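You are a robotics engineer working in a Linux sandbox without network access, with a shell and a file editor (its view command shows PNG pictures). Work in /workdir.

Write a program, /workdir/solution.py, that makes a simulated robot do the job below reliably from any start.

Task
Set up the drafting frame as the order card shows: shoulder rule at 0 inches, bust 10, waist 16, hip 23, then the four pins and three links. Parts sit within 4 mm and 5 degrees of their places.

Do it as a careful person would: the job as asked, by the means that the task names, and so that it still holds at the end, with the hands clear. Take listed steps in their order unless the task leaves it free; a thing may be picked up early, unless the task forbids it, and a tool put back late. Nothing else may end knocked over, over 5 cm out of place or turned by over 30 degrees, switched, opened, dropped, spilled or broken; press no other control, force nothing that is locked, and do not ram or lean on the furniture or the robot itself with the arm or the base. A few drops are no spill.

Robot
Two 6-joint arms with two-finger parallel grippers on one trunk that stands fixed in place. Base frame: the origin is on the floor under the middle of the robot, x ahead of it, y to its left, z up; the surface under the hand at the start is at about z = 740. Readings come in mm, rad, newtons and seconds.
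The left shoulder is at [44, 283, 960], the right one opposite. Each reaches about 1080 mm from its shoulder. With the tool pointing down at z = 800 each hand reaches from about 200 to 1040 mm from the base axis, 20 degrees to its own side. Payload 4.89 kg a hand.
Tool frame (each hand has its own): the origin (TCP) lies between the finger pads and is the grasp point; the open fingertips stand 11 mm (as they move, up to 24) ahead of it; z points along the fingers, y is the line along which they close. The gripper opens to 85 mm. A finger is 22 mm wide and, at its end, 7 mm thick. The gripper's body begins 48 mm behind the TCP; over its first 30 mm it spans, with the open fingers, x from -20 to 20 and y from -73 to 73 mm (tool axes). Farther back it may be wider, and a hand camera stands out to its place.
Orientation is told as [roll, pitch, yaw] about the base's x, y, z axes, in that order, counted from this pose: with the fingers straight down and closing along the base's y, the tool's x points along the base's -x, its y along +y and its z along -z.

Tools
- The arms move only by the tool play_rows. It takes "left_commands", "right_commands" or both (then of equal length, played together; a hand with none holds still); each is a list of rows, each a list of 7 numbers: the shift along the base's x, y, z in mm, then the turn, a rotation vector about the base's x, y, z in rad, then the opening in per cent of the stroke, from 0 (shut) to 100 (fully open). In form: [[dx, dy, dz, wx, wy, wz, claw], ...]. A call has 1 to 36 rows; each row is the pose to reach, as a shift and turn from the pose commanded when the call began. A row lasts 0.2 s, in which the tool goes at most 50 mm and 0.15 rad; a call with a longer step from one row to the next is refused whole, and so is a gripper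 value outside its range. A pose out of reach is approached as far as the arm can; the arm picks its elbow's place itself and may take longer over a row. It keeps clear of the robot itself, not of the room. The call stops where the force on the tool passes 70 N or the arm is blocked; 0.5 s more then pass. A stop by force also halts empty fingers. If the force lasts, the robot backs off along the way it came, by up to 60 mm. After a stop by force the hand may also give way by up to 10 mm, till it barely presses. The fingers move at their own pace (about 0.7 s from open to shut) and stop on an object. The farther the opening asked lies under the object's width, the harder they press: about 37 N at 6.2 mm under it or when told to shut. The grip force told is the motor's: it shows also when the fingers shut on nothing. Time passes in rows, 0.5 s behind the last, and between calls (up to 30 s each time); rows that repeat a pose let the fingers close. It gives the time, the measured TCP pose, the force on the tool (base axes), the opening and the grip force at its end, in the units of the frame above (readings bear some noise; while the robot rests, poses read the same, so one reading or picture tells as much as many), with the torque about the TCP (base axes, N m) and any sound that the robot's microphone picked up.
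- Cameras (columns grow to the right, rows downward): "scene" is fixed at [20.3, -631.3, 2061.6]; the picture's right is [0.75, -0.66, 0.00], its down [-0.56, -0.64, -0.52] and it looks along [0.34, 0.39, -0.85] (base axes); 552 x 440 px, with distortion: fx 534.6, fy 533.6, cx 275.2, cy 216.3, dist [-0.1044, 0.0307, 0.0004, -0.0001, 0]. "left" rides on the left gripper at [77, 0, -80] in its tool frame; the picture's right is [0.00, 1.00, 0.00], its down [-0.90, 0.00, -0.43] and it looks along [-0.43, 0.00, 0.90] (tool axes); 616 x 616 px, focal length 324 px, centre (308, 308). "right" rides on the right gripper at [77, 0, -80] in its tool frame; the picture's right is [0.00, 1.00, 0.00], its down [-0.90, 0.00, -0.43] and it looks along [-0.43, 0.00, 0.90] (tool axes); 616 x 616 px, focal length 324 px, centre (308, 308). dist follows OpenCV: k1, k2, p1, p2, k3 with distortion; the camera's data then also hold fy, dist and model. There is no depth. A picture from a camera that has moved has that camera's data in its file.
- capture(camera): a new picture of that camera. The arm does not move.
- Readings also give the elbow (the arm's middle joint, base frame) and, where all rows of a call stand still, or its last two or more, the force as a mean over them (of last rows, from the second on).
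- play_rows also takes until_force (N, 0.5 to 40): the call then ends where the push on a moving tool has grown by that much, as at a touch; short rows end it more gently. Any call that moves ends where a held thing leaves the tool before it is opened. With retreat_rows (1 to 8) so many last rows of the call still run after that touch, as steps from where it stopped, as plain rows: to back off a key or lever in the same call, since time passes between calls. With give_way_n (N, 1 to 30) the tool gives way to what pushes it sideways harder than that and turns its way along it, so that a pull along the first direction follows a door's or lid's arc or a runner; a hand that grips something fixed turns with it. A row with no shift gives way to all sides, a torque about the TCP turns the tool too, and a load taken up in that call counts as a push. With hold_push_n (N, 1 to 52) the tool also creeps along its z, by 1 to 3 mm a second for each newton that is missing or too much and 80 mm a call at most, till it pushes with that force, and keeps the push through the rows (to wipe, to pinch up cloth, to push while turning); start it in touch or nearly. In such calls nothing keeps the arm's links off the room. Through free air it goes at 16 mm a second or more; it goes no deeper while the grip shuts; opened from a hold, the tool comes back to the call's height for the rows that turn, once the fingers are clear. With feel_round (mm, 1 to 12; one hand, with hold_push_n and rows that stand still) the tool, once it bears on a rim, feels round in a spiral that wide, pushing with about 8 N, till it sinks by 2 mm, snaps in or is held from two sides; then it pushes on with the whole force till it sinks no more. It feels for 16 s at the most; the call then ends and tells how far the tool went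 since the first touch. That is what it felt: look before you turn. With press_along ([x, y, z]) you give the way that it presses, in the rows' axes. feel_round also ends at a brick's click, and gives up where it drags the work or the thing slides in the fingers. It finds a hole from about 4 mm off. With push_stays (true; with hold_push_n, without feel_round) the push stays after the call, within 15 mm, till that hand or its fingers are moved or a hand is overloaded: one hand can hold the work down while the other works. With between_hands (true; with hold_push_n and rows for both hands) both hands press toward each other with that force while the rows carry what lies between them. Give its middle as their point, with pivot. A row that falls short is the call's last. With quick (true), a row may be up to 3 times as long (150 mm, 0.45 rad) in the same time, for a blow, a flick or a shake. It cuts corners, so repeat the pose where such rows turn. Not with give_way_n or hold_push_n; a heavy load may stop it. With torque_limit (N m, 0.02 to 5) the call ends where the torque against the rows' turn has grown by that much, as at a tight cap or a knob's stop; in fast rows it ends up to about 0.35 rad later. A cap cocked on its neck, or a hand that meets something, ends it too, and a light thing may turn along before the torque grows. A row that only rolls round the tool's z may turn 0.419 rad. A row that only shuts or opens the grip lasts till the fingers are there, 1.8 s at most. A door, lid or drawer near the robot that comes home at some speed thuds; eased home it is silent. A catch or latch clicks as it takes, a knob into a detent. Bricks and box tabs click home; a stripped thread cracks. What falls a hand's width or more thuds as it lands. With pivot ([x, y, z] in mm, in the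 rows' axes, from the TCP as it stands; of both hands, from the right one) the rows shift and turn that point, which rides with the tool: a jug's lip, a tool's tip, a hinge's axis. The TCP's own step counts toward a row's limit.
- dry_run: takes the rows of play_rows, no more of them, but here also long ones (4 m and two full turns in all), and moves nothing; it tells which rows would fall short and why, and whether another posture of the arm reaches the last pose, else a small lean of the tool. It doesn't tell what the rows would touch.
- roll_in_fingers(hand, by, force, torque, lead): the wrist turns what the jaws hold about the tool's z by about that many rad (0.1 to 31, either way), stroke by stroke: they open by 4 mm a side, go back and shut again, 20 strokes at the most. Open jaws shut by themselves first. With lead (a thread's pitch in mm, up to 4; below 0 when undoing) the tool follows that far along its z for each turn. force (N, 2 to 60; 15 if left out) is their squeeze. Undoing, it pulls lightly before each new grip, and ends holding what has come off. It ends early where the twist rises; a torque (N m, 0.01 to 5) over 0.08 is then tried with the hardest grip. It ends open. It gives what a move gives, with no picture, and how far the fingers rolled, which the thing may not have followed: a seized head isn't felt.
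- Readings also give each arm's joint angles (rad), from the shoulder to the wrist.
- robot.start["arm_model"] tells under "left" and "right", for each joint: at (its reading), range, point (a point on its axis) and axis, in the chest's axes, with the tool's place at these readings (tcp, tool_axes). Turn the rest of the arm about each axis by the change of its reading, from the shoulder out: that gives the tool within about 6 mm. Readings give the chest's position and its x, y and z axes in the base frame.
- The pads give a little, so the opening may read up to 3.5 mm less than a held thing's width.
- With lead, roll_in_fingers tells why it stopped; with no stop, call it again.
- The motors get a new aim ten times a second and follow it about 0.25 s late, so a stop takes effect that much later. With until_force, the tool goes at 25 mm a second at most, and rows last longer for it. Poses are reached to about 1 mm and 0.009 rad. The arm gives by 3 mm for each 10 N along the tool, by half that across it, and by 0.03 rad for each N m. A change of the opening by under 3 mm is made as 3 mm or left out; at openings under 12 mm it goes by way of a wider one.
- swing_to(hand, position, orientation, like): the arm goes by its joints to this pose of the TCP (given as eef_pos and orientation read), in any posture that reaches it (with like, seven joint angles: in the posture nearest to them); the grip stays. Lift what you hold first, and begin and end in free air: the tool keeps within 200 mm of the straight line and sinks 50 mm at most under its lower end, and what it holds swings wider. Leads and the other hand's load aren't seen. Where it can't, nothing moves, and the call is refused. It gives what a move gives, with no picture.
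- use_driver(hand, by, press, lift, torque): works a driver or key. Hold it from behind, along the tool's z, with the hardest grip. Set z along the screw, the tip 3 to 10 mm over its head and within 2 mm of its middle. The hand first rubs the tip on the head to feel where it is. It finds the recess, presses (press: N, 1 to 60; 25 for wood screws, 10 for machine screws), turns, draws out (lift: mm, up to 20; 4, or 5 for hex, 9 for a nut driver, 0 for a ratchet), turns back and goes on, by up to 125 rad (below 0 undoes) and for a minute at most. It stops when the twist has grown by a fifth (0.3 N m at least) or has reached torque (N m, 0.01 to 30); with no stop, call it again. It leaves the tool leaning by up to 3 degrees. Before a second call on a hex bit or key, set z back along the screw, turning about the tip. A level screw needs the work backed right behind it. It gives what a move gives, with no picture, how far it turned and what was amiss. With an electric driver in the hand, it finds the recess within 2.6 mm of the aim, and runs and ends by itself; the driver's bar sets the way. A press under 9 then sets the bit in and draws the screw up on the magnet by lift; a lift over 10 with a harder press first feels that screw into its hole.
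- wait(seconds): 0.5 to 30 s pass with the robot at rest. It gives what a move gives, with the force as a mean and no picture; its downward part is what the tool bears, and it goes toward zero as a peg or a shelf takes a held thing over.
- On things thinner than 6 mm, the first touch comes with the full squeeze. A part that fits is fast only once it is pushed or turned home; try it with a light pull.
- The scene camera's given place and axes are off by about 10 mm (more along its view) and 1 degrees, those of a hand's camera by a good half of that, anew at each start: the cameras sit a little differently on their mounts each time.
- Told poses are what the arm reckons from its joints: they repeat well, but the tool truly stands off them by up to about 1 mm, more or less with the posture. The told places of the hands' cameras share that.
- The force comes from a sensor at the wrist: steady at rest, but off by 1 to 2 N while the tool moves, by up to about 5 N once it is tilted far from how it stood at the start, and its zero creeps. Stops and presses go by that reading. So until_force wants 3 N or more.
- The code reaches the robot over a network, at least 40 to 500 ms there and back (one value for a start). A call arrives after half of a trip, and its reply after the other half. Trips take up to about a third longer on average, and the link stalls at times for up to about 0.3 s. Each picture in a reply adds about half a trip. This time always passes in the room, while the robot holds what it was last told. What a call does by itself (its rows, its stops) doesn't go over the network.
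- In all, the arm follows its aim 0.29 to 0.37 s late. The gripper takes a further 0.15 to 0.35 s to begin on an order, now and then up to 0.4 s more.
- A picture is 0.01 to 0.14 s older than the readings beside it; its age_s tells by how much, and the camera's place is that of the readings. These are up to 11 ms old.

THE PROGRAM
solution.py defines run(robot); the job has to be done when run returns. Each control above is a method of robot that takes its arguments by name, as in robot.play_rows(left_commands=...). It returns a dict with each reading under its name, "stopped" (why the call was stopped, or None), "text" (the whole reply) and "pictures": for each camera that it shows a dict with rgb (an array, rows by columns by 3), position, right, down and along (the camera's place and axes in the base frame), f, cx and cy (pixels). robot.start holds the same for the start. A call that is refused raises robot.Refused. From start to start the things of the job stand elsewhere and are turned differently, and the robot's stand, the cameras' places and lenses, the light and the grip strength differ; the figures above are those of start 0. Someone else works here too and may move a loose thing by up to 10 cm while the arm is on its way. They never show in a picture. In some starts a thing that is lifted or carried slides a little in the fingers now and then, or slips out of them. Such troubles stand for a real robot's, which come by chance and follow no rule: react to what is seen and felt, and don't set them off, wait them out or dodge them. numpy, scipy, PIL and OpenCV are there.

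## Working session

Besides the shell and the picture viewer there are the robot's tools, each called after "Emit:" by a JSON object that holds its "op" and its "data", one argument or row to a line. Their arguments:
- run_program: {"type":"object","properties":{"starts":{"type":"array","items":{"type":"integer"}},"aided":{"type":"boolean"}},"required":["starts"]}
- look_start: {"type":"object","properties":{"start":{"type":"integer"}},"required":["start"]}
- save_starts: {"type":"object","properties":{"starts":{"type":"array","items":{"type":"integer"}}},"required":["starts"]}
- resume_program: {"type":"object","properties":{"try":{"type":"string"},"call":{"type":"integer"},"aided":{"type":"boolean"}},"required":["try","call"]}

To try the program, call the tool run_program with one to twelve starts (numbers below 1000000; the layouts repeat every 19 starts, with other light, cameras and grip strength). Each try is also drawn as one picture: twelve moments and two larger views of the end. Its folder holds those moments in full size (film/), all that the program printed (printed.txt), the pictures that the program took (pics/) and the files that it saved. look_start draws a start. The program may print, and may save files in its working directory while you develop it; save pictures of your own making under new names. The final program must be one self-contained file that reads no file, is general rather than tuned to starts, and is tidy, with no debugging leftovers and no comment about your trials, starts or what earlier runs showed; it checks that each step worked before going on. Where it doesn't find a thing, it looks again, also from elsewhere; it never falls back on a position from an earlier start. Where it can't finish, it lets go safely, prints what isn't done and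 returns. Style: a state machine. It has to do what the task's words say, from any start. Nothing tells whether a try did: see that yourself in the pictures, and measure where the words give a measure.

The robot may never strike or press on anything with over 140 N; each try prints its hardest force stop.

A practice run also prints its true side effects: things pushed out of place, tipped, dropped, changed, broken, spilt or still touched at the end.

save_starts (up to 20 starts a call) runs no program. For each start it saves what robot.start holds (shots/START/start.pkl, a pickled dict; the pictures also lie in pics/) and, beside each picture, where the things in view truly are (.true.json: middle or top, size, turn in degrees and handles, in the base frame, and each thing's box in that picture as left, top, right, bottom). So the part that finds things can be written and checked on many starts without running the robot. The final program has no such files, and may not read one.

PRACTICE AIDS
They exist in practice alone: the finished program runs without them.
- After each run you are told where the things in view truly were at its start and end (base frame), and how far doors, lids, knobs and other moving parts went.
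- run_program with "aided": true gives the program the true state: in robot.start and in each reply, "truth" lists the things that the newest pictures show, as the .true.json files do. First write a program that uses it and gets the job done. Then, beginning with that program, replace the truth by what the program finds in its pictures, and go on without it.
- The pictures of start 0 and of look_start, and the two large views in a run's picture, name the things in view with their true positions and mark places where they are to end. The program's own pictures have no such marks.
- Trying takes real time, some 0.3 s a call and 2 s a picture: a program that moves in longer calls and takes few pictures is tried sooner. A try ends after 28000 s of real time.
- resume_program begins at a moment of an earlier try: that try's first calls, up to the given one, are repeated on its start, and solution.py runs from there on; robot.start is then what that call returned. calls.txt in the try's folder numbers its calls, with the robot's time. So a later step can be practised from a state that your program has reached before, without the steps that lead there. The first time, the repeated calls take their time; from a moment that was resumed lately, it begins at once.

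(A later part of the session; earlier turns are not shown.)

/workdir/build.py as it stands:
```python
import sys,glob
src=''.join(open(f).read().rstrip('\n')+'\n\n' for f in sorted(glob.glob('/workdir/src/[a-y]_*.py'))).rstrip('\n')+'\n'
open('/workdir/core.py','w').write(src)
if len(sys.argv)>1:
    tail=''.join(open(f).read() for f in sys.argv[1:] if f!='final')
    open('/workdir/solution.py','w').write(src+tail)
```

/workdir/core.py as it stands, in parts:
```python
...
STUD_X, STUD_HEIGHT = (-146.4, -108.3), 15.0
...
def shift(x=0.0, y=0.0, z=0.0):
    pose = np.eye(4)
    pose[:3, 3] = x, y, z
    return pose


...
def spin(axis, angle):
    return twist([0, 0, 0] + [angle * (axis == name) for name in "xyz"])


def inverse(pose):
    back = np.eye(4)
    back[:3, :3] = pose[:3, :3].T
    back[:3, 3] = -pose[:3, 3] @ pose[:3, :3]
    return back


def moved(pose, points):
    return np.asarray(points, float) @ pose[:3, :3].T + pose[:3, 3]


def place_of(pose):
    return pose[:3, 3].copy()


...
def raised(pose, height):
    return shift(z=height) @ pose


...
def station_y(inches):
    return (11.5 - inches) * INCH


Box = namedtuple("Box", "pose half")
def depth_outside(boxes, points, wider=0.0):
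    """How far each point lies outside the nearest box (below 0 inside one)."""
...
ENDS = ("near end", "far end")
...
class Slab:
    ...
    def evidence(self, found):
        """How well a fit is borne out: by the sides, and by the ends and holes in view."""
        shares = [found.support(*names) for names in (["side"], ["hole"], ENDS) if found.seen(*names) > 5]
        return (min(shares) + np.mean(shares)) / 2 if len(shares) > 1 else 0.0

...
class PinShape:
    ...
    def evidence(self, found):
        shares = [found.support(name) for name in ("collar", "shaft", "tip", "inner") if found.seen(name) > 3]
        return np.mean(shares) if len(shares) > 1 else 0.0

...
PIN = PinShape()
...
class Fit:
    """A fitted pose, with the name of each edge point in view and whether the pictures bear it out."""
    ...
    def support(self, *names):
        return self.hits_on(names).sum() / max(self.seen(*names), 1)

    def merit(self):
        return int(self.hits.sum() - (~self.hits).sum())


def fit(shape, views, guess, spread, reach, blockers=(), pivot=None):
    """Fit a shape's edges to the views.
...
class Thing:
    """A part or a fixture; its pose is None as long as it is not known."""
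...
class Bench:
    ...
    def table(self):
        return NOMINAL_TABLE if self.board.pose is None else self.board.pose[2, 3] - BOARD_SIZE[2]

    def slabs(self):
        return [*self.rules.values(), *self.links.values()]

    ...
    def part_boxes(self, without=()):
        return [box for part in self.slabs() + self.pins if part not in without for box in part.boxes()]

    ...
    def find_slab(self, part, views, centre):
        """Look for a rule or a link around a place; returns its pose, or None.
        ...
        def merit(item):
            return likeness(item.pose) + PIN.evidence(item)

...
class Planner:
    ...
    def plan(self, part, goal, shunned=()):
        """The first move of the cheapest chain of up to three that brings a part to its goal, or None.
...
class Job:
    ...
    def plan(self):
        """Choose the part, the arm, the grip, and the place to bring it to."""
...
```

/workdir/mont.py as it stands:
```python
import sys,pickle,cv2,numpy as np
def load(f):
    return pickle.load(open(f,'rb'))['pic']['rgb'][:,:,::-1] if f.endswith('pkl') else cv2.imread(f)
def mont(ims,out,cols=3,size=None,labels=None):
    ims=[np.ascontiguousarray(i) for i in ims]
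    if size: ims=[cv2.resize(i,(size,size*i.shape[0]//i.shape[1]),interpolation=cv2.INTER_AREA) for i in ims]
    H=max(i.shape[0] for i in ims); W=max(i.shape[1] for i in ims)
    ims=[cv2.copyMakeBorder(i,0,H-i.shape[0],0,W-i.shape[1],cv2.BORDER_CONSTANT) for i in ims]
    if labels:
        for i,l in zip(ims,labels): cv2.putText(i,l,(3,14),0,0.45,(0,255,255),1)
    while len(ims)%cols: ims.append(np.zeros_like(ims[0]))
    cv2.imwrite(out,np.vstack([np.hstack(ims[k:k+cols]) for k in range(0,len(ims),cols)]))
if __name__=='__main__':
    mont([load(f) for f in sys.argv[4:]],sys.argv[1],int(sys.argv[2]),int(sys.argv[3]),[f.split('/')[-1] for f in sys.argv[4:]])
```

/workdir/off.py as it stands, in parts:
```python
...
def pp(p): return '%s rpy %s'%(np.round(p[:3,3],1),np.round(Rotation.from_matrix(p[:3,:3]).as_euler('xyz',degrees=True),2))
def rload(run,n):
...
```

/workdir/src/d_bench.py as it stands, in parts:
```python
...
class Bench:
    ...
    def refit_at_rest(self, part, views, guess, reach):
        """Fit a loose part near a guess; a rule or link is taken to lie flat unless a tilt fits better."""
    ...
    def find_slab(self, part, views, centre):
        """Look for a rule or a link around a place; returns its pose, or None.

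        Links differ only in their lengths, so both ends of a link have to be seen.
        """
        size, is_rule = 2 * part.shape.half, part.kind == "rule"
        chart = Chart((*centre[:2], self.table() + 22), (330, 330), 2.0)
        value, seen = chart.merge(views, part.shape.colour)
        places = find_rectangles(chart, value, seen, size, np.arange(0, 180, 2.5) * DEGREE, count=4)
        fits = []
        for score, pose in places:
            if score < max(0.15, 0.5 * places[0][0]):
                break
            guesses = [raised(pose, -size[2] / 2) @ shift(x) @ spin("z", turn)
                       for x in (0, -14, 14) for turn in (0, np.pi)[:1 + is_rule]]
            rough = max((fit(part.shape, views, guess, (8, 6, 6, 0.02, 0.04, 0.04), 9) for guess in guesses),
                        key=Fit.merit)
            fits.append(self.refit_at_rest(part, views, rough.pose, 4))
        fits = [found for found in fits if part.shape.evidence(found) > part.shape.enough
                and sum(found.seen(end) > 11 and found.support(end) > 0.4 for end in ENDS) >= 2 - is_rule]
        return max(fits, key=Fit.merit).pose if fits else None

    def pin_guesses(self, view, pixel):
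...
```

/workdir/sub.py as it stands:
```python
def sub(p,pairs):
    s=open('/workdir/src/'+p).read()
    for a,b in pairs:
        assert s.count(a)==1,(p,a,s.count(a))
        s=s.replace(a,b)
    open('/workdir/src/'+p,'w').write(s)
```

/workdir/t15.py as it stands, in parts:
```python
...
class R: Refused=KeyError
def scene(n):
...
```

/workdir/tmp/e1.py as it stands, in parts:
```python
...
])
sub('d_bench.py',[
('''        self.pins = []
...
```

```bash
cd /workdir && cut -c1-420 runs/013_start20/log.txt; ls runs/013_start20; tail -n 22 runs/013_start20/calls.txt
```

```text
   [view 1 left]
   [view 2 left]
    update 3.0s
       waist rule [669.2 388.3 759.7] r[-0. -0. -1.]  TRUE [669.0, 389.0, 759.0] turn -91.0 tilt 0
       hip rule [668.1 564.  757.2] r[0.  0.1 0. ]  TRUE [668.0, 564.0, 757.0] turn -90.0 tilt 0
rule [669.2 388.3 759.7] r[-0. -0. -1.]
   [view 3 left]
    play n=4 {'until_force': 3} -> stopped in row 4 (left hand): the force on the tool changed by as much as was asked; the commanded pose now lies on the row's line, as far along as the tool got t=169 tcp [669.1 388.3 788.1] err [-0.1 -0.1  3.7] [ 0.  2. -3.] F [ 0.4 -0.2  0.6] gap 0.0
    play n=5 {'hold_push_n': 6} -> None t=171 tcp [669.2 403.3 786.8] err [-0.   0.9 -1.2] [ 0.  0. -1.] F [0.9 0.3 2.4] gap 0.0
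t: 170.6
left_eef_pos: [669.0, 403.2, 786.7]
left_orientation: [0.0, 0.0, -0.019]
left_contact_force: [0.9, 0.3, 2.4]
left_ft_torque: [0.1, -0.02, 0.03]
left_finger_gap: 0.0
left_grip_force: 27.7
left_joint angles: [-0.194, 0.571, 0.0, 1.829, 2.398, 1.571, -0.213]
left_elbow: [286.9, 456.9, 1318.1]
right_eef_pos: [359.8, -639.5, 979.9]
right_orientation: [0.0, -0.003, 0.001]
right_contact_force: [
    play n=5  -> None t=172 tcp [669.3 402.6 825.3] err [ 0.1  0.2 -2.7] [ 0.  2. -3.] F [ 0.1  0.1 -0.2] gap 0.0
    play n=2  -> None t=175 tcp [669.3 402.5 825.4] err [ 0.1  0.1 -2.6] [ 0.  2. -3.] F [ 0.5 -0.2 -0.3] gap 85.3
   [view 4 left]
RESULT 6 (0, 14, 0) [{'name': 'white shoulder rule', 'centre': [674.0, 352.0, 759.0], 'size': [32.0, 327.0, 10.0], 'yaw': -90.0, 'tilt': 0, 'foot_top_z': [754.0, 764.0]}, {'name': 'green waist rule', 'centre': [669.0, 402.0, 755.0], 'size': [32.0, 327.0, 10.0], 'yaw': -90.0, 'tilt': 34, 'foot_top_z': [740.0, 769.0]}]
    play n=4  -> None t=177 tcp [663.  444.3 931. ] err [-0.3  0.3 -2.6] [-2.  0. -7.] F [0.6 0.1 0.2] gap 85.3
   [view 5 left]
    play n=5  -> None t=181 tcp [793.4 335.3 931.2] err [ 0.1  1.3 -2.4] [-3.  0. -4.] F [0.9 0.1 0.5] gap 85.3
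   [view 6 left]
    update 2.8s
       hip rule [668.  563.9 757. ] r[-0.   0.1 -0.1]  TRUE [668.0, 564.0, 757.0] turn -90.0 tilt 0
Traceback (most recent call last):
  File "solution.py", line 2177, in run
    try: job.run()
         ~~~~~~~^^
  File "solution.py", line 1608, in run
    state = getattr(self, state.name.lower())()
  File "solution.py", line 2211, in experiment
    top=rule.pose@shift(z=5)
        ~~~~~~~~~^~~~~~~~~~~
ValueError: matmul: Input operand 0 does not have enough dimensions (has 0, gufunc core with signature (n?,k),(k,m?)->(n?,m?) requires 1)

real 30.709951400756836 cpu 6.495820868
calls.txt
film
film.png
log.txt
pics
printed.txt
solution.py
v001.pkl
v002.pkl
v003.pkl
v004.pkl
v005.pkl
v006.pkl
79 148.5 s play_rows
80 150.3 s play_rows
81 152.0 s play_rows
82 152.3 s capture
83 154.7 s play_rows
84 155.0 s capture
85 157.5 s play_rows
86 157.8 s capture
87 160.0 s play_rows
88 160.3 s capture
89 165.2 s play_rows
90 165.6 s capture
91 166.9 s play_rows
92 168.6 s play_rows
93 170.6 s play_rows
94 172.5 s play_rows
95 174.9 s play_rows
96 175.2 s capture
97 177.2 s play_rows
98 177.5 s capture
99 180.6 s play_rows
100 180.9 s capture
```

```bash
cd /workdir && RAW=1 python3 show.py 013_start20 3 520 4 5 6
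```

```text
(no output)
```

View /workdir/tmp/m.png

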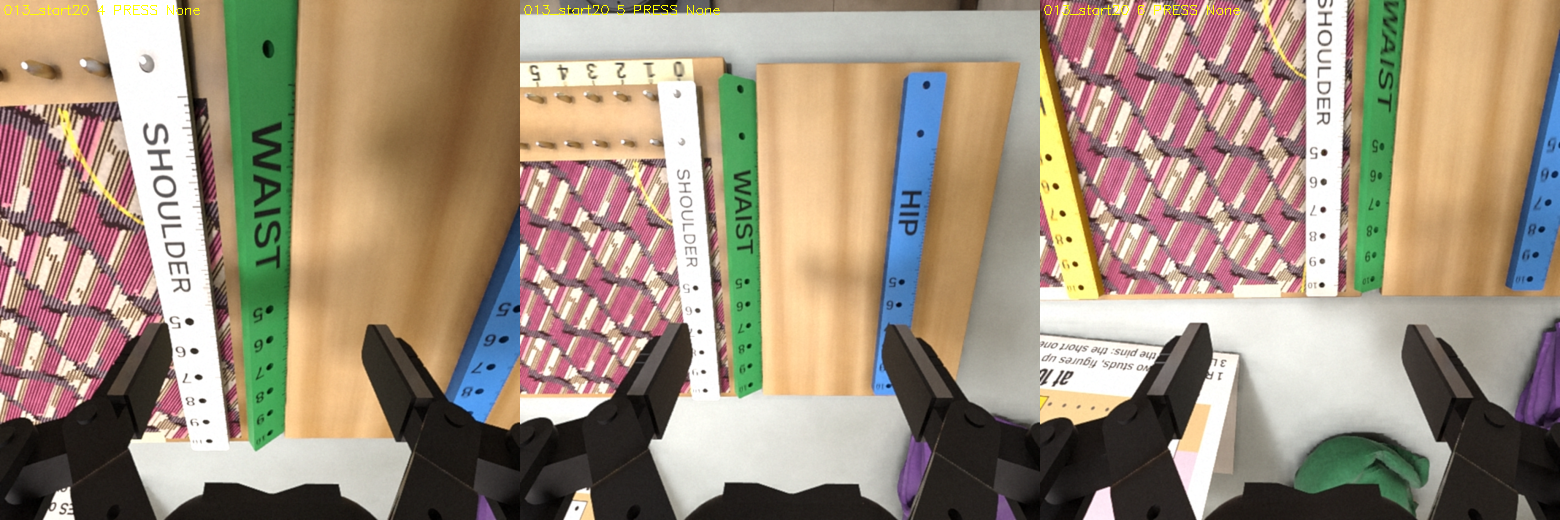

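```bash
cd /workdir && python3 - <<'E'
import glob,pickle,re,numpy as np
seen=set()
for run in sorted(glob.glob('runs/00[679]*')+glob.glob('runs/01[01]*')):
    s=int(re.search(r'start(\d+)',run).group(1))%19
    if s in seen: continue
    T={}
    for f in sorted(glob.glob(run+'/v*.pkl'))[:60:6]:
        for t in pickle.load(open(f,'rb'))['truth'] or []: T.setdefault(t['name'],t)
    if not all(k in T for k in('drafting board','rule board','link board')): continue
    seen.add(s); b=T['drafting board']; a=np.radians(b['yaw']+90); R=np.array([[np.cos(a),np.sin(a)],[-np.sin(a),np.cos(a)]])
    r=R@(np.array(T['rule board']['centre'][:2])-b['centre'][:2]); l=R@(np.array(T['link board']['centre'][:2])-b['centre'][:2])
    print(s,b['centre'][:2],b['yaw']+90,'rule slot %.0f dx %.0f dyaw %.0f'%(r[1]-115-332.5,r[0],T['rule board']['yaw']-b['yaw']),'link slot %.0f dx %.0f dyaw %.0f'%(-l[1]-95-332.5,l[0],T['link board']['yaw']-b['yaw']))
E
grep -h "left the tool" runs/00[6-9]*/printed.txt runs/01[01]*/printed.txt | grep -v "^ " | awk '{print $2,$6}' | sort | tr '\n' ' '; cat t18.py; sed -n 1,40p t15.py
```

```text
0 [609.0, 44.0] -1.0 rule slot 37 dx -8 dyaw 8 link slot 20 dx -1 dyaw 1
1 [671.0, 61.0] 1.0 rule slot 24 dx 5 dyaw -1 link slot 20 dx -32 dyaw 0
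2 [611.0, 59.0] 3.0 rule slot 25 dx 32 dyaw -3 link slot 29 dx -30 dyaw -2
3 [707.0, 0.0] 1.0 rule slot 35 dx 24 dyaw 0 link slot 25 dx -15 dyaw -1
9 [766.0, 13.0] 0.0 rule slot 22 dx 2 dyaw 0 link slot 38 dx -16 dyaw 0
10 [670.0, 17.0] 0.0 rule slot 18 dx -2 dyaw 0 link slot 36 dx 13 dyaw -3
4 [672.0, -38.0] 1.0 rule slot 21 dx 16 dyaw 0 link slot 28 dx -54 dyaw -3
5 [713.0, -39.0] 0.0 rule slot 24 dx 5 dyaw 0 link slot 26 dx -6 dyaw 1
6 [708.0, -107.0] 1.0 rule slot 36 dx 17 dyaw -3 link slot 18 dx -16 dyaw -1
7 [652.0, 54.0] 1.0 rule slot 31 dx 24 dyaw -1 link slot 29 dx -10 dyaw -1
8 [663.0, -50.0] 3.0 rule slot 35 dx 30 dyaw -3 link slot 24 dx -37 dyaw -3
11 [810.0, -104.0] 1.0 rule slot 35 dx 32 dyaw -1 link slot 21 dx -18 dyaw -1
12 [717.0, 48.0] 0.0 rule slot 24 dx -11 dyaw 1 link slot 32 dx 4 dyaw -1
13 [755.0, -94.0] -1.0 rule slot 30 dx 5 dyaw 1 link slot 34 dx 14 dyaw 5
14 [678.0, 63.0] 0.0 rule slot 22 dx -10 dyaw 0 link slot 30 dx -37 dyaw -1
15 [717.0, 58.0] -1.0 rule slot 27 dx -7 dyaw 1 link slot 34 dx -9 dyaw 1
16 [766.0, 50.0] -2.0 rule slot 26 dx -28 dyaw 1 link slot 23 dx 9 dyaw 3
17 [761.0, -85.0] 0.0 rule slot 20 dx 7 dyaw 0 link slot 30 dx -16 dyaw 4
18 [718.0, -97.0] 1.0 rule slot 27 dx 15 dyaw -1 link slot 24 dx -18 dyaw 0
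link: 14 link: 15 link: 4 link: 4 link: 5 link: 5 link: 5 link: 6 pin: 12 pin: 12 pin: 15 pin: 20 pin: 22 pin: 25 pin: 5 pin: 5 pin: 6 pin: 7 rule: 17 rule: 17 rule: 23 rule: 4 rule: 5 rule: 7 rule: 7 rule: 7 from t15 import *
J=scene(2); a=J.arms['right']
res=pickle.load(open('runs/008_start2/probe.pkl','rb'))
print('allowed but fails', [(np.round(t[:3,3]),round(a.spare_reach(t))) for near,t,p,x in res if 'body' in x and a.spare_reach(t)>0], 'ok share', np.mean([a.spare_reach(t)>6 for near,t,p,x in res if near and 'every' in x]))
rng=np.random.default_rng(int(sys.argv[1]))
for k in range(30):
    n=int(rng.integers(19)); J=scene(n); B=J.bench
    for s in J.steps[:4]: s.part.pose=s.site().pose; s.part.placed=True
    pin=B.pins[0]; pin.pose=None
    while True:
        p=moved(B.board.pose,(rng.uniform(-200,200),rng.uniform(-680,330),0)); z=B.floor_under(p[None])[0]
        pose=shift(p[0],p[1],z+8)@spin('z',rng.uniform(0,6.3))@spin('y',np.pi/2)
        if depth_outside(B.supports(),moved(pose,outline_points(pin))).min()>-.01 and z<775: break
    pin.pose=pose; s=J.steps[4+int(rng.integers(4))]
    print(n,np.round(moved(inverse(B.board.pose),place_of(pose))),s.name,chain(J,pin,s.site()),flush=True)
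# planner on the true layouts
from off import *
import sys
class R: Refused=KeyError
def scene(n):
    r=R(); r.start=pickle.load(open('shots/%d/start.pkl'%n,'rb')); J=Job(r); B=J.bench
    T=json.load(open('shots/%d/pics/000_scene.true.json'%n)); T=T if isinstance(T,list) else T['things']
    for t in T:
        c=np.array(t['centre'],float); y=np.radians(t['yaw']); nm=t['name']
        if nm=='drafting board': B.board.pose=shift(*c)@spin('z',y+np.pi/2)
        elif nm=='rule board': B.rule_tray.pose=shift(*c)@spin('z',y+np.pi/2)
        elif nm=='link board': B.link_tray.pose=shift(*c)@spin('z',y+np.pi/2)
        elif nm.endswith('rule'): B.rules[nm.split()[1]].pose=shift(*c)@spin('z',y+np.pi/2)
        elif nm.endswith('link'): B.links[nm.split()[0]].pose=shift(*c)@shift(z=.5)@spin('z',y)
        elif 'pin' in nm:
            p=shift(*c)@(spin('z',y-np.pi/2)@spin('y',np.pi/2) if t['tilt']>45 else shift(z=.5))@shift(z=-7)
            B.pins.append(Thing('pin','pin',PIN,p))
    return J
def chain(J,part,goal):
    out=[]
    for k in range(4):
        t=time.time(); m=J.planner.plan(part,goal)
        if m is None: out.append('NONE'); break
        g=m.grip
        out.append('%s%.1f(%s%.0fs)'%(m.arm.side[0],m.cost,'' if g.for_fitting else 'w%d,'%g.width,time.time()-t))
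        part.pose=m.place
        if m.site is goal: break
    return '>'.join(out)
if __name__=='__main__':
  for n in map(int,sys.argv[1:]):
    J=scene(n); B=J.bench; out=[]
    for s in J.steps:
        part=s.part or sorted([p for p in B.pins if not p.placed],key=lambda p:-abs(p.pose[2,2]))[0]
        out.append(s.name[:2]+s.kind[0]+':'+chain(J,part,s.site())); part.pose=s.site().pose; part.placed=True
    print(n,len(B.pins),' '.join(out),flush=True)
```

```bash
cd /workdir && python3 build.py; python3 -c "import mujoco" ; python3 -c "import pybullet"; cat > t33.py <<'E'
# random dropped pins incl. leaning; env Z=slot|studs|rules|tray|all
from t15 import *
import os
PTS=np.vstack([np.array([(r*np.cos(a),r*np.sin(a),z) for z,r in prof for a in np.arange(12)*np.pi/6]) for prof in ([(-14.5,1.5),(-12.5,3),(-10,3),(-7.5,3)],[(-5.5,8),(-2.7,8),(0,8),(2.7,8),(5.5,8)],[(z,3) for z in (8,11,14,17,20,24)]+[(28.5,1)])])
def floor(B,P):
    boxes=B.board.boxes()[:1]+B.rule_tray.boxes()+B.link_tray.boxes()+B.part_boxes()
    boxes+=[Box(B.board.pose@shift(x,station_y(i),7.5),np.array([2.6,2.6,7.5])) for x in STUD_X for i in range(24)]
    h=np.full(len(P),B.table())
    for box in boxes:
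        if np.abs(P[:,:2].mean(0)-box.pose[:2,3]).max()>np.linalg.norm(box.half)+40: continue
        top=box.pose[2,3]+np.abs(box.pose[2,:3])@box.half
        h=np.where(depth_outside([box],np.c_[P[:,:2],np.full(len(P),box.pose[2,3])])<0,np.maximum(h,top),h)
    return h
def rest(B,rng,x,y):
    p=moved(B.board.pose,(x,y,0)); q=np.array([p[0],p[1],rng.uniform(0,6.3),np.pi/2])
    def pose(q):
        T=shift(q[0],q[1],0)@spin('z',q[2])@spin('y',q[3]); P=moved(T,PTS); T[2,3]=(floor(B,P)-P[:,2]).max(); return T
    E=lambda q: moved(pose(q),(0,0,1.5))[2]
    e=E(q)
    for k in range(250):
        r=q+rng.normal(0,(1,1,.05,.1))*(k%2 and 1 or np.array([0,0,0,2])); f=E(r)
        if f<e-.3*np.hypot(*(r-q)[:2])-1e-3: q,e=r,f
    return pose(q)
def case(rng,zone):
    n=int(rng.integers(19)); J=scene(n); B=J.bench
    for s in J.steps[:4]: s.part.pose=s.site().pose; s.part.placed=True
    k=int(rng.integers(4)); B.pins=B.pins[:4-k]; pin=B.pins[0]; pin.pose=None
    for s in J.steps[4:4+k]: B.pins.append(Thing('pin','pin',PIN,s.site().pose)); B.pins[-1].placed=True
    x,y={'slot':lambda:(rng.uniform(-140,140),rng.uniform(-365,-330)),'studs':lambda:(rng.uniform(-160,-95),rng.uniform(-300,0)),
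         'rules':lambda:(rng.uniform(0,165),station_y(rng.choice([0,10,16,23]))+rng.uniform(-35,35)),'tray':lambda:(rng.uniform(-140,140),rng.uniform(-560,-365))}[zone]()
    pin.pose=rest(B,rng,x,y)
    return n,J,pin,J.steps[4+k]
if __name__=='__main__':
  for zone in sys.argv[2:]:
    rng=np.random.default_rng(int(sys.argv[1])); none=0; N=int(os.environ.get('N',25))
    for k in range(N):
        n,J,pin,s=case(rng,zone); B=J.bench; L=inverse(B.board.pose)@pin.pose
        t=time.time(); m=J.planner.plan(pin,s.site()); none+=m is None
        if m is None or os.environ.get('V'):
            x=J.planner.nudge(pin,[]) if hasattr(J.planner,'nudge') else None
            print('  ',n,np.round(place_of(L)),L[:3,2],s.name,m and '%.1f w%d'%(m.cost,m.grip.width),x and (x[0].side,np.round(place_of(x[1])-place_of(pin.pose)),np.round(place_of(x[2])-place_of(x[1]))),'%.1fs'%(time.time()-t),flush=True)
    print(zone,'none',none,'of',N,flush=True)
E
(python3 t33.py 0 slot studs > tmp/a.txt &  python3 t33.py 0 rules tray > tmp/b.txt; wait); cat tmp/a.txt tmp/b.txt
```

```text
   16 [ -65. -362.   15.] [ 1.    0.06 -0.  ] waist pin None None 0.1s
   17 [   6. -345.   -6.] [-0.99 -0.13  0.  ] shoulder pin None None 0.1s
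   2 [ -80. -345.   -4.] [-0.22  0.84  0.5 ] shoulder pin None None 0.2s
   15 [  25. -356.   -6.] [-1.    0.08  0.  ] shoulder pin None None 0.1s
   6 [ -10. -340.    7.] [ 0.16 -0.93  0.34] waist pin None None 0.1s
   10 [-105. -349.   -4.] [-0.72 -0.54  0.44] bust pin None None 0.1s
   17 [ -20. -352.   -6.] [ 0.84  0.54 -0.  ] waist pin None None 0.1s
   10 [  50. -345.   -6.] [-0.69 -0.72  0.  ] hip pin None None 0.1s
   15 [  52. -347.   -6.] [ 0.91  0.42 -0.  ] hip pin None None 0.1s
   5 [  16. -348.   -6.] [-0.99  0.15  0.  ] waist pin None None 0.1s
   17 [  95. -344.   -3.] [ 0.08 -0.72  0.69] bust pin None None 0.1s
   7 [  88. -353.   -3.] [ 0.17 -0.71  0.68] hip pin None None 0.2s
   8 [  91. -344.   -4.] [-0.02  0.87  0.5 ] shoulder pin None None 0.1s
   17 [-123. -342.   -6.] [ 0.99  0.13 -0.01] waist pin None None 0.1s
   10 [ 106. -346.   -6.] [-0.53 -0.85  0.  ] waist pin None None 0.1s
   6 [ 120. -342.   -1.] [ 0.84 -0.34 -0.43] hip pin None None 0.1s
   8 [ -90. -343.   -4.] [ 0.53 -0.63  0.57] shoulder pin None None 0.2s
   2 [ -44. -349.   -6.] [-0.94 -0.34  0.  ] hip pin None None 0.1s
   13 [ -41. -358.   -6.] [0.77 0.64 0.  ] shoulder pin None None 0.1s
   12 [-118. -353.   -3.] [-0.36 -0.64  0.68] waist pin None None 0.2s
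   3 [  97. -349.   -6.] [0.84 0.54 0.01] bust pin None None 0.1s
   14 [ -29. -342.   -6.] [-0.84 -0.54 -0.01] shoulder pin None None 0.1s
slot none 22 of 25
   17 [-127. -132.   17.] [-0.99 -0.16  0.  ] shoulder pin None None 0.1s
   2 [-146. -156.   18.] [-0.13  0.99  0.  ] shoulder pin None None 0.1s
   15 [-121. -222.    8.] [-1.  0.  0.] shoulder pin None None 0.1s
   6 [-130.  -78.    9.] [ 0.2  -0.97  0.17] waist pin None None 0.1s
   17 [-131. -267.    9.] [ 0.82  0.53 -0.23] waist pin None None 0.1s
   10 [-116. -110.   19.] [-0.73 -0.67 -0.13] hip pin None None 0.1s
   15 [-117. -133.   17.] [0.79 0.58 0.19] hip pin None None 0.1s
   5 [-124. -153.    8.] [-0.99  0.15  0.  ] waist pin None None 0.1s
   7 [-108. -231.   17.] [ 0.34 -0.93  0.11] hip pin None None 0.1s
   17 [-126.  -19.    8.] [-0.98 -0.2  -0.  ] hip pin None None 0.1s
   10 [-104.  -75.    8.] [-0.79 -0.61 -0.  ] waist pin None None 0.1s
   8 [-150. -130.   18.] [ 0.47 -0.88  0.  ] shoulder pin None None 0.1s
   2 [-134. -167.    8.] [-0.84 -0.54  0.  ] hip pin None None 0.1s
   13 [-137. -235.   13.] [ 0.73  0.53 -0.43] shoulder pin None None 0.1s
   9 [-142. -203.   13.] [ 0.3  -0.86 -0.41] shoulder pin None None 0.1s
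   14 [-122.  -40.    8.] [-0.91  0.42  0.  ] shoulder pin None None 0.1s
   14 [-134.  -70.    8.] [-0.86 -0.51  0.  ] shoulder pin None None 0.1s
studs none 17 of 25
   11 [79. 65.  8.] [0.94 0.34 0.  ] shoulder pin None None 0.0s
   5 [80. 67.  9.] [ 0.08 -0.96  0.27] hip pin None None 0.1s
   0 [ 50. 313.  14.] [ 0.98  0.19 -0.  ] shoulder pin None None 0.1s
   12 [15. 59. 14.] [-0.98  0.19 -0.01] shoulder pin None None 0.1s
   0 [64. 13.  9.] [0.31 0.89 0.32] hip pin None None 0.2s
   14 [152.  64.   8.] [-0.98  0.22  0.  ] waist pin None None 0.1s
   11 [114.  31.  18.] [-0.4   0.92 -0.  ] hip pin None None 0.0s
   8 [ 46. 318.   8.] [-0.92  0.4  -0.  ] bust pin None None 0.1s
   2 [ 73. -87.   9.] [ 0.73 -0.65  0.23] hip pin None None 0.1s
   2 [  82. -146.    9.] [-0.35  0.91  0.23] hip pin None None 0.1s
rules none 10 of 25
   16 [ -63. -549.   12.] [ 0.79 -0.28 -0.55] waist pin None None 0.1s
   17 [   6. -449.   10.] [-0.99 -0.13  0.  ] shoulder pin None None 0.1s
   15 [  25. -508.   10.] [-1.    0.08  0.  ] shoulder pin None None 0.1s
   15 [  53. -452.   11.] [0.8  0.57 0.17] hip pin None None 0.1s
   17 [  95. -453.   11.] [ 0.04 -0.97  0.25] bust pin None None 0.1s
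   10 [ 104. -413.   11.] [-0.64 -0.75  0.14] waist pin None None 0.1s
   8 [ -90. -450.   11.] [ 0.55 -0.81  0.22] shoulder pin None None 0.1s
   13 [ -40. -516.   10.] [0.83 0.56 0.  ] shoulder pin None None 0.1s
   14 [ -27. -411.   11.] [-0.93 -0.34  0.13] shoulder pin None None 0.1s
tray none 9 of 25Traceback (most recent call last):
  File "<string>", line 1, in <module>
    import pybullet
ModuleNotFoundError: No module named 'pybullet'
```

View /workdir/start0/pics/000_scene.png

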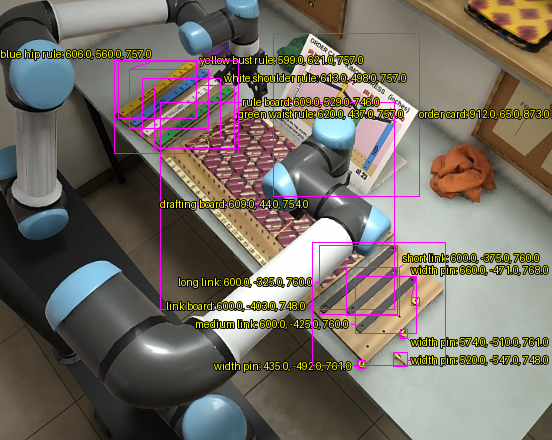

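```bash
cd /workdir && cat > t34.py <<'E'
from off import *
import sys,core
def fs(F): return ' '.join('%s:%d/%.2f' % (n, F.seen(n), F.support(n)) for n in np.unique(F.names))
run,n=sys.argv[1].split(':'); n=int(n)
vs=[rload(run,k) for k in (n,n+1)]
B=vs[0].B; part=next(p for p in B.slabs() if p.name.startswith(sys.argv[2])); part.pose=None
T=[t for t in vs[1].d['truth'] if part.name in t['name']][0]; print(T)
_f=core.fit
def f(sh,v,g,*a,**k):
    F=_f(sh,v,g,*a,**k); print(pp(g),'->',pp(F.pose),fs(F),F.merit(),'%.2f'%sh.evidence(F)); return F
core.fit=f
t=time.time(); p=B.find_slab(part,vs,np.array(T['centre'])); print(None if p is None else pp(p),time.time()-t)
E
python3 t34.py 013_start20:5 waist; cat t21.py
```

```text
{'name': 'green waist rule', 'centre': [669.0, 402.0, 755.0], 'size': [32.0, 327.0, 10.0], 'yaw': -90.0, 'tilt': 34, 'foot_top_z': [740.0, 769.0]}
[671.  402.  758.2] rpy [0. 0. 0.] -> [668.8 401.5 751.3] rpy [-0.67 -2.32  0.58] far end:28/0.25 hole:196/0.33 near end:14/0.21 side:187/0.69 -19 0.33
[671.  402.  758.2] rpy [  0.   0. 180.] -> [670.1 401.3 749.2] rpy [   3.86   -0.03 -179.96] far end:14/0.21 hole:182/0.18 near end:28/0.32 side:294/0.88 88 0.31
[657.  402.  758.2] rpy [0. 0. 0.] -> [665.1 401.1 749.2] rpy [ 0.17 -0.12  0.05] far end:28/0.29 hole:196/0.03 near end:14/0.14 side:186/0.99 -24 0.22
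[657.  402.  758.2] rpy [  0.   0. 180.] -> [658.2 401.1 749.3] rpy [   0.23    0.07 -179.97] far end:14/0.00 hole:176/0.14 near end:28/0.21 side:184/0.97 18 0.28
[685.  402.  758.2] rpy [0. 0. 0.] -> [698.  401.1 749.3] rpy [ 0.12 -0.08  0.05] far end:28/0.00 hole:202/0.18 near end:14/0.00 side:197/0.90 -13 0.18
[685.  402.  758.2] rpy [  0.   0. 180.] -> [679.8 401.1 749.3] rpy [   0.22    0.1  -179.96] far end:14/0.07 hole:184/0.15 near end:28/0.14 side:191/0.97 17 0.27
[670.1 401.3 749.2] rpy [   3.86   -0.03 -179.96] -> [670.2 401.1 750.4] rpy [  10.64    0.07 -179.94] far end:14/0.21 hole:182/0.16 near end:28/0.39 side:294/0.99 150 0.33
[670.2 401.1 750.4] rpy [   0.      0.   -179.94] -> [670.1 401.1 749.6] rpy [   0.02    0.01 -179.97] far end:14/0.29 hole:182/0.21 near end:28/0.39 side:188/1.00 70 0.37
[670.1 401.3 749.2] rpy [   0.      0.   -179.96] -> [670.1 401.1 749.3] rpy [   0.01    0.02 -179.97] far end:14/0.21 hole:182/0.18 near end:28/0.36 side:188/0.99 50 0.33
None 0.5654392242431641
# slab finding benchmark over saved FIND pairs
from off import *
import sys,re
def terr(v,part,pose):
    T=[t for t in v.d['truth'] or [] if part.name in t['name']]
    return None if not T else np.linalg.norm(place_of(pose)-T[0]['centre'])
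for run in sorted(sum((glob.glob('runs/'+a+'*') for a in sys.argv[1:]),[])):
    txt=open(run+'/printed.txt').read(); out=[]; seen=set()
    for m in re.finditer(r'FIND ([a-z ]+) t=\d+\n(?:.*play.*\n)*   \[view (\d+) \w+\]\n   \[view (\d+) \w+\]\n    update',txt):
        vs=[rload(run,int(n)) for n in m.groups()[1:]]; B=vs[0].B
        if vs[0].d['truth'] is None: continue
        a,b=[v.on_level(v.centre+(0,-87),B.table()+15) for v in vs]; centre=(a+b)/2
        key=(m.group(1),tuple(np.round(centre[:2]/40)))
        if key in seen: continue
        seen.add(key)
        for p in B.slabs():
            if not p.placed: p.pose=None
        t=time.time(); B.update_slabs(vs,centre); s=''
        for p in B.slabs():
            if p.placed: continue
            T=[t for v in vs for t in v.d['truth'] if p.name in t['name']]
            near=T and np.linalg.norm(np.array(T[0]['centre'][:2])-centre[:2])<150
            if p.pose is not None:
                e=np.linalg.norm(place_of(p.pose)-T[0]['centre']) if T else 99
                s+=p.name[:2]+('%.0f'%e if e<3.5 else '!!%.0f'%e)+','
            elif near: s+=p.name[:2]+'MISS,'
        out.append('%s[%s]'%(m.group(2),s))
    print(run[5:],' '.join(out),flush=True)
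```

```bash
cd /workdir && python3 - <<'E'
from sub import sub
sub('d_bench.py',[('''        fits = []
        for score, pose in places:
            if score < max(0.15, 0.5 * places[0][0]):
                break
            guesses = [raised(pose, -size[2] / 2) @ shift(x) @ spin("z", turn)
                       for x in (0, -14, 14) for turn in (0, np.pi)[:1 + is_rule]]
            rough = max((fit(part.shape, views, guess, (8, 6, 6, 0.02, 0.04, 0.04), 9) for guess in guesses),
                        key=Fit.merit)
            fits.append(self.refit_at_rest(part, views, rough.pose, 4))
        fits = [found for found in fits if part.shape.evidence(found) > part.shape.enough
                and sum(found.seen(end) > 11 and found.support(end) > 0.4 for end in ENDS) >= 2 - is_rule]
        return max(fits, key=Fit.merit).pose if fits else None
''','''        places = [pose for score, pose in places if score > max(0.15, 0.5 * places[0][0])]
        for rolls, spread in (([0], 0.02), ([-0.4, 0.4, -0.8, 0.8], 0.15)):
            fits = []
            for pose in places:
                guesses = [raised(pose, -size[2] / 2) @ shift(x) @ spin("z", turn) @ spin("x", roll)
                           for x in (0, -14, 14) for turn in (0, np.pi)[:1 + is_rule] for roll in rolls]
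                rough = max((fit(part.shape, views, guess, (8, 6, 6, spread, 0.04, 0.04), 9) for guess in guesses),
                            key=Fit.merit)
                fits.append(self.refit_at_rest(part, views, rough.pose, 4))
            fits = [found for found in fits if part.shape.evidence(found) > part.shape.enough
                    and sum(found.seen(end) > 11 and found.support(end) > 0.4 for end in ENDS) >= 2 - is_rule]
            if fits:
                return max(fits, key=Fit.merit).pose
        return None
'''),('''        Links differ only in their lengths, so both ends of a link have to be seen.
''','''        Links differ only in their lengths, so both ends of a link have to be seen.
        A part that is not found lying flat may have rolled onto an edge.
''')])
E
python3 build.py; python3 t34.py 013_start20:5 waist | tail -29 | cut -d'>' -f2
```

```text
 [670.1 401.1 749.3] rpy [   0.01    0.02 -179.97] far end:14/0.21 hole:182/0.18 near end:28/0.36 side:188/0.99 50 0.33
 [669.3 402.1 754.6] rpy [-32.47  -0.37   0.04] far end:28/1.00 hole:196/1.00 near end:14/1.00 side:188/0.99 422 0.99
 [669.3 402.  754.5] rpy [-32.21  -0.38   0.04] far end:28/1.00 hole:196/1.00 near end:14/1.00 side:188/0.99 422 0.99
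 [669.3 402.1 754.6] rpy [-32.57  -0.36   0.04] far end:28/1.00 hole:196/1.00 near end:14/1.00 side:188/0.99 424 1.00
 [667.7 401.9 762.8] rpy [34.22 -0.52  0.12] far end:28/0.14 hole:196/0.30 near end:14/0.21 side:186/1.00 80 0.33
 [669.5 401.7 753.5] rpy [  27.31    0.21 -179.97] far end:14/0.79 hole:182/0.19 near end:28/0.68 side:188/0.99 90 0.41
 [669.4 402.  754.7] rpy [  32.09    0.23 -179.96] far end:14/1.00 hole:182/0.16 near end:28/1.00 side:188/0.98 100 0.44
 [667.8 402.6 759.6] rpy [ -22.95    0.55 -179.87] far end:14/0.29 hole:182/0.16 near end:28/0.11 side:186/1.00 36 0.30
 [669.4 402.1 754.7] rpy [  32.46    0.21 -179.95] far end:14/1.00 hole:182/0.15 near end:28/1.00 side:188/0.98 96 0.43
 [664.  401.1 750.5] rpy [-11.     0.06   0.03] far end:28/0.36 hole:196/0.03 near end:14/0.00 side:292/0.97 66 0.22
 [655.8 401.3 764.5] rpy [40.43 -0.47  0.14] far end:28/0.32 hole:196/0.05 near end:14/0.00 side:182/0.98 -28 0.23
 [663.8 408.7 764.2] rpy [-72.75  -0.1    0.06] far end:28/0.50 hole:196/0.21 near end:14/0.00 side:186/0.97 50 0.36
 [656.4 401.1 765.1] rpy [42.18 -0.43  0.13] far end:28/0.14 hole:196/0.05 near end:14/0.00 side:183/0.98 -35 0.21
 [654.9 401.2 764.7] rpy [ -41.42    0.43 -179.88] far end:14/0.00 hole:168/0.17 near end:28/0.36 side:182/0.98 40 0.31
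 [653.7 402.1 755.1] rpy [  33.26    0.28 -179.97] far end:14/0.00 hole:168/0.35 near end:28/0.54 side:183/0.97 107 0.45
 [654.7 401.1 764.8] rpy [ -42.04    0.46 -179.87] far end:14/0.00 hole:168/0.16 near end:28/0.36 side:182/0.98 38 0.31
 [657.1 403.4 758.2] rpy [  44.7    -0.02 -179.94] far end:14/0.00 hole:168/0.09 near end:28/0.61 side:184/0.97 28 0.29
 [694.7 402.1 754.9] rpy [-32.54  -0.22   0.03] far end:28/0.00 hole:196/0.71 near end:14/0.00 side:196/0.92 208 0.27
 [692.5 399.8 767.5] rpy [51.79 -0.26  0.09] far end:28/0.00 hole:196/0.35 near end:14/0.00 side:194/0.93 66 0.21
 [683.7 410.7 756.4] rpy [-83.47  -0.4    0.07] far end:28/0.00 hole:196/0.27 near end:14/0.43 side:195/0.62 -75 0.24
 [692.4 399.8 767.6] rpy [51.89 -0.27  0.11] far end:28/0.00 hole:196/0.34 near end:14/0.00 side:194/0.93 64 0.21
 [679.3 401.2 750. ] rpy [   9.34   -0.03 -179.96] far end:14/0.07 hole:182/0.15 near end:28/0.14 side:297/0.96 113 0.26
 [679.1 402.1 755.1] rpy [  32.84    0.12 -179.96] far end:14/0.00 hole:182/0.35 near end:28/0.00 side:191/0.98 87 0.22
 [684.  401.9 763.5] rpy [ -35.41    0.47 -179.88] far end:14/0.00 hole:182/0.14 near end:28/0.00 side:192/0.96 2 0.18
 [679.1 402.1 755.1] rpy [  33.31    0.1  -179.96] far end:14/0.00 hole:182/0.35 near end:28/0.00 side:191/0.98 87 0.22
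 [669.3 402.  754.4] rpy [-32.92  -0.5    0.07] far end:28/1.00 hole:196/1.00 near end:14/1.00 side:92/1.00 330 1.00
 [669.  402.5 755.1] rpy [-0.02 -0.1   0.15] far end:28/0.25 hole:196/0.42 near end:14/0.21 side:186/0.57 -28 0.32
 [670.7 401.1 751.2] rpy [-0.04  0.08 -0.09] far end:28/0.36 hole:196/0.16 near end:14/0.29 side:187/0.93 13 0.32
[669.3 402.  754.4] rpy [-32.92  -0.5    0.07] 1.1881129741668701
```

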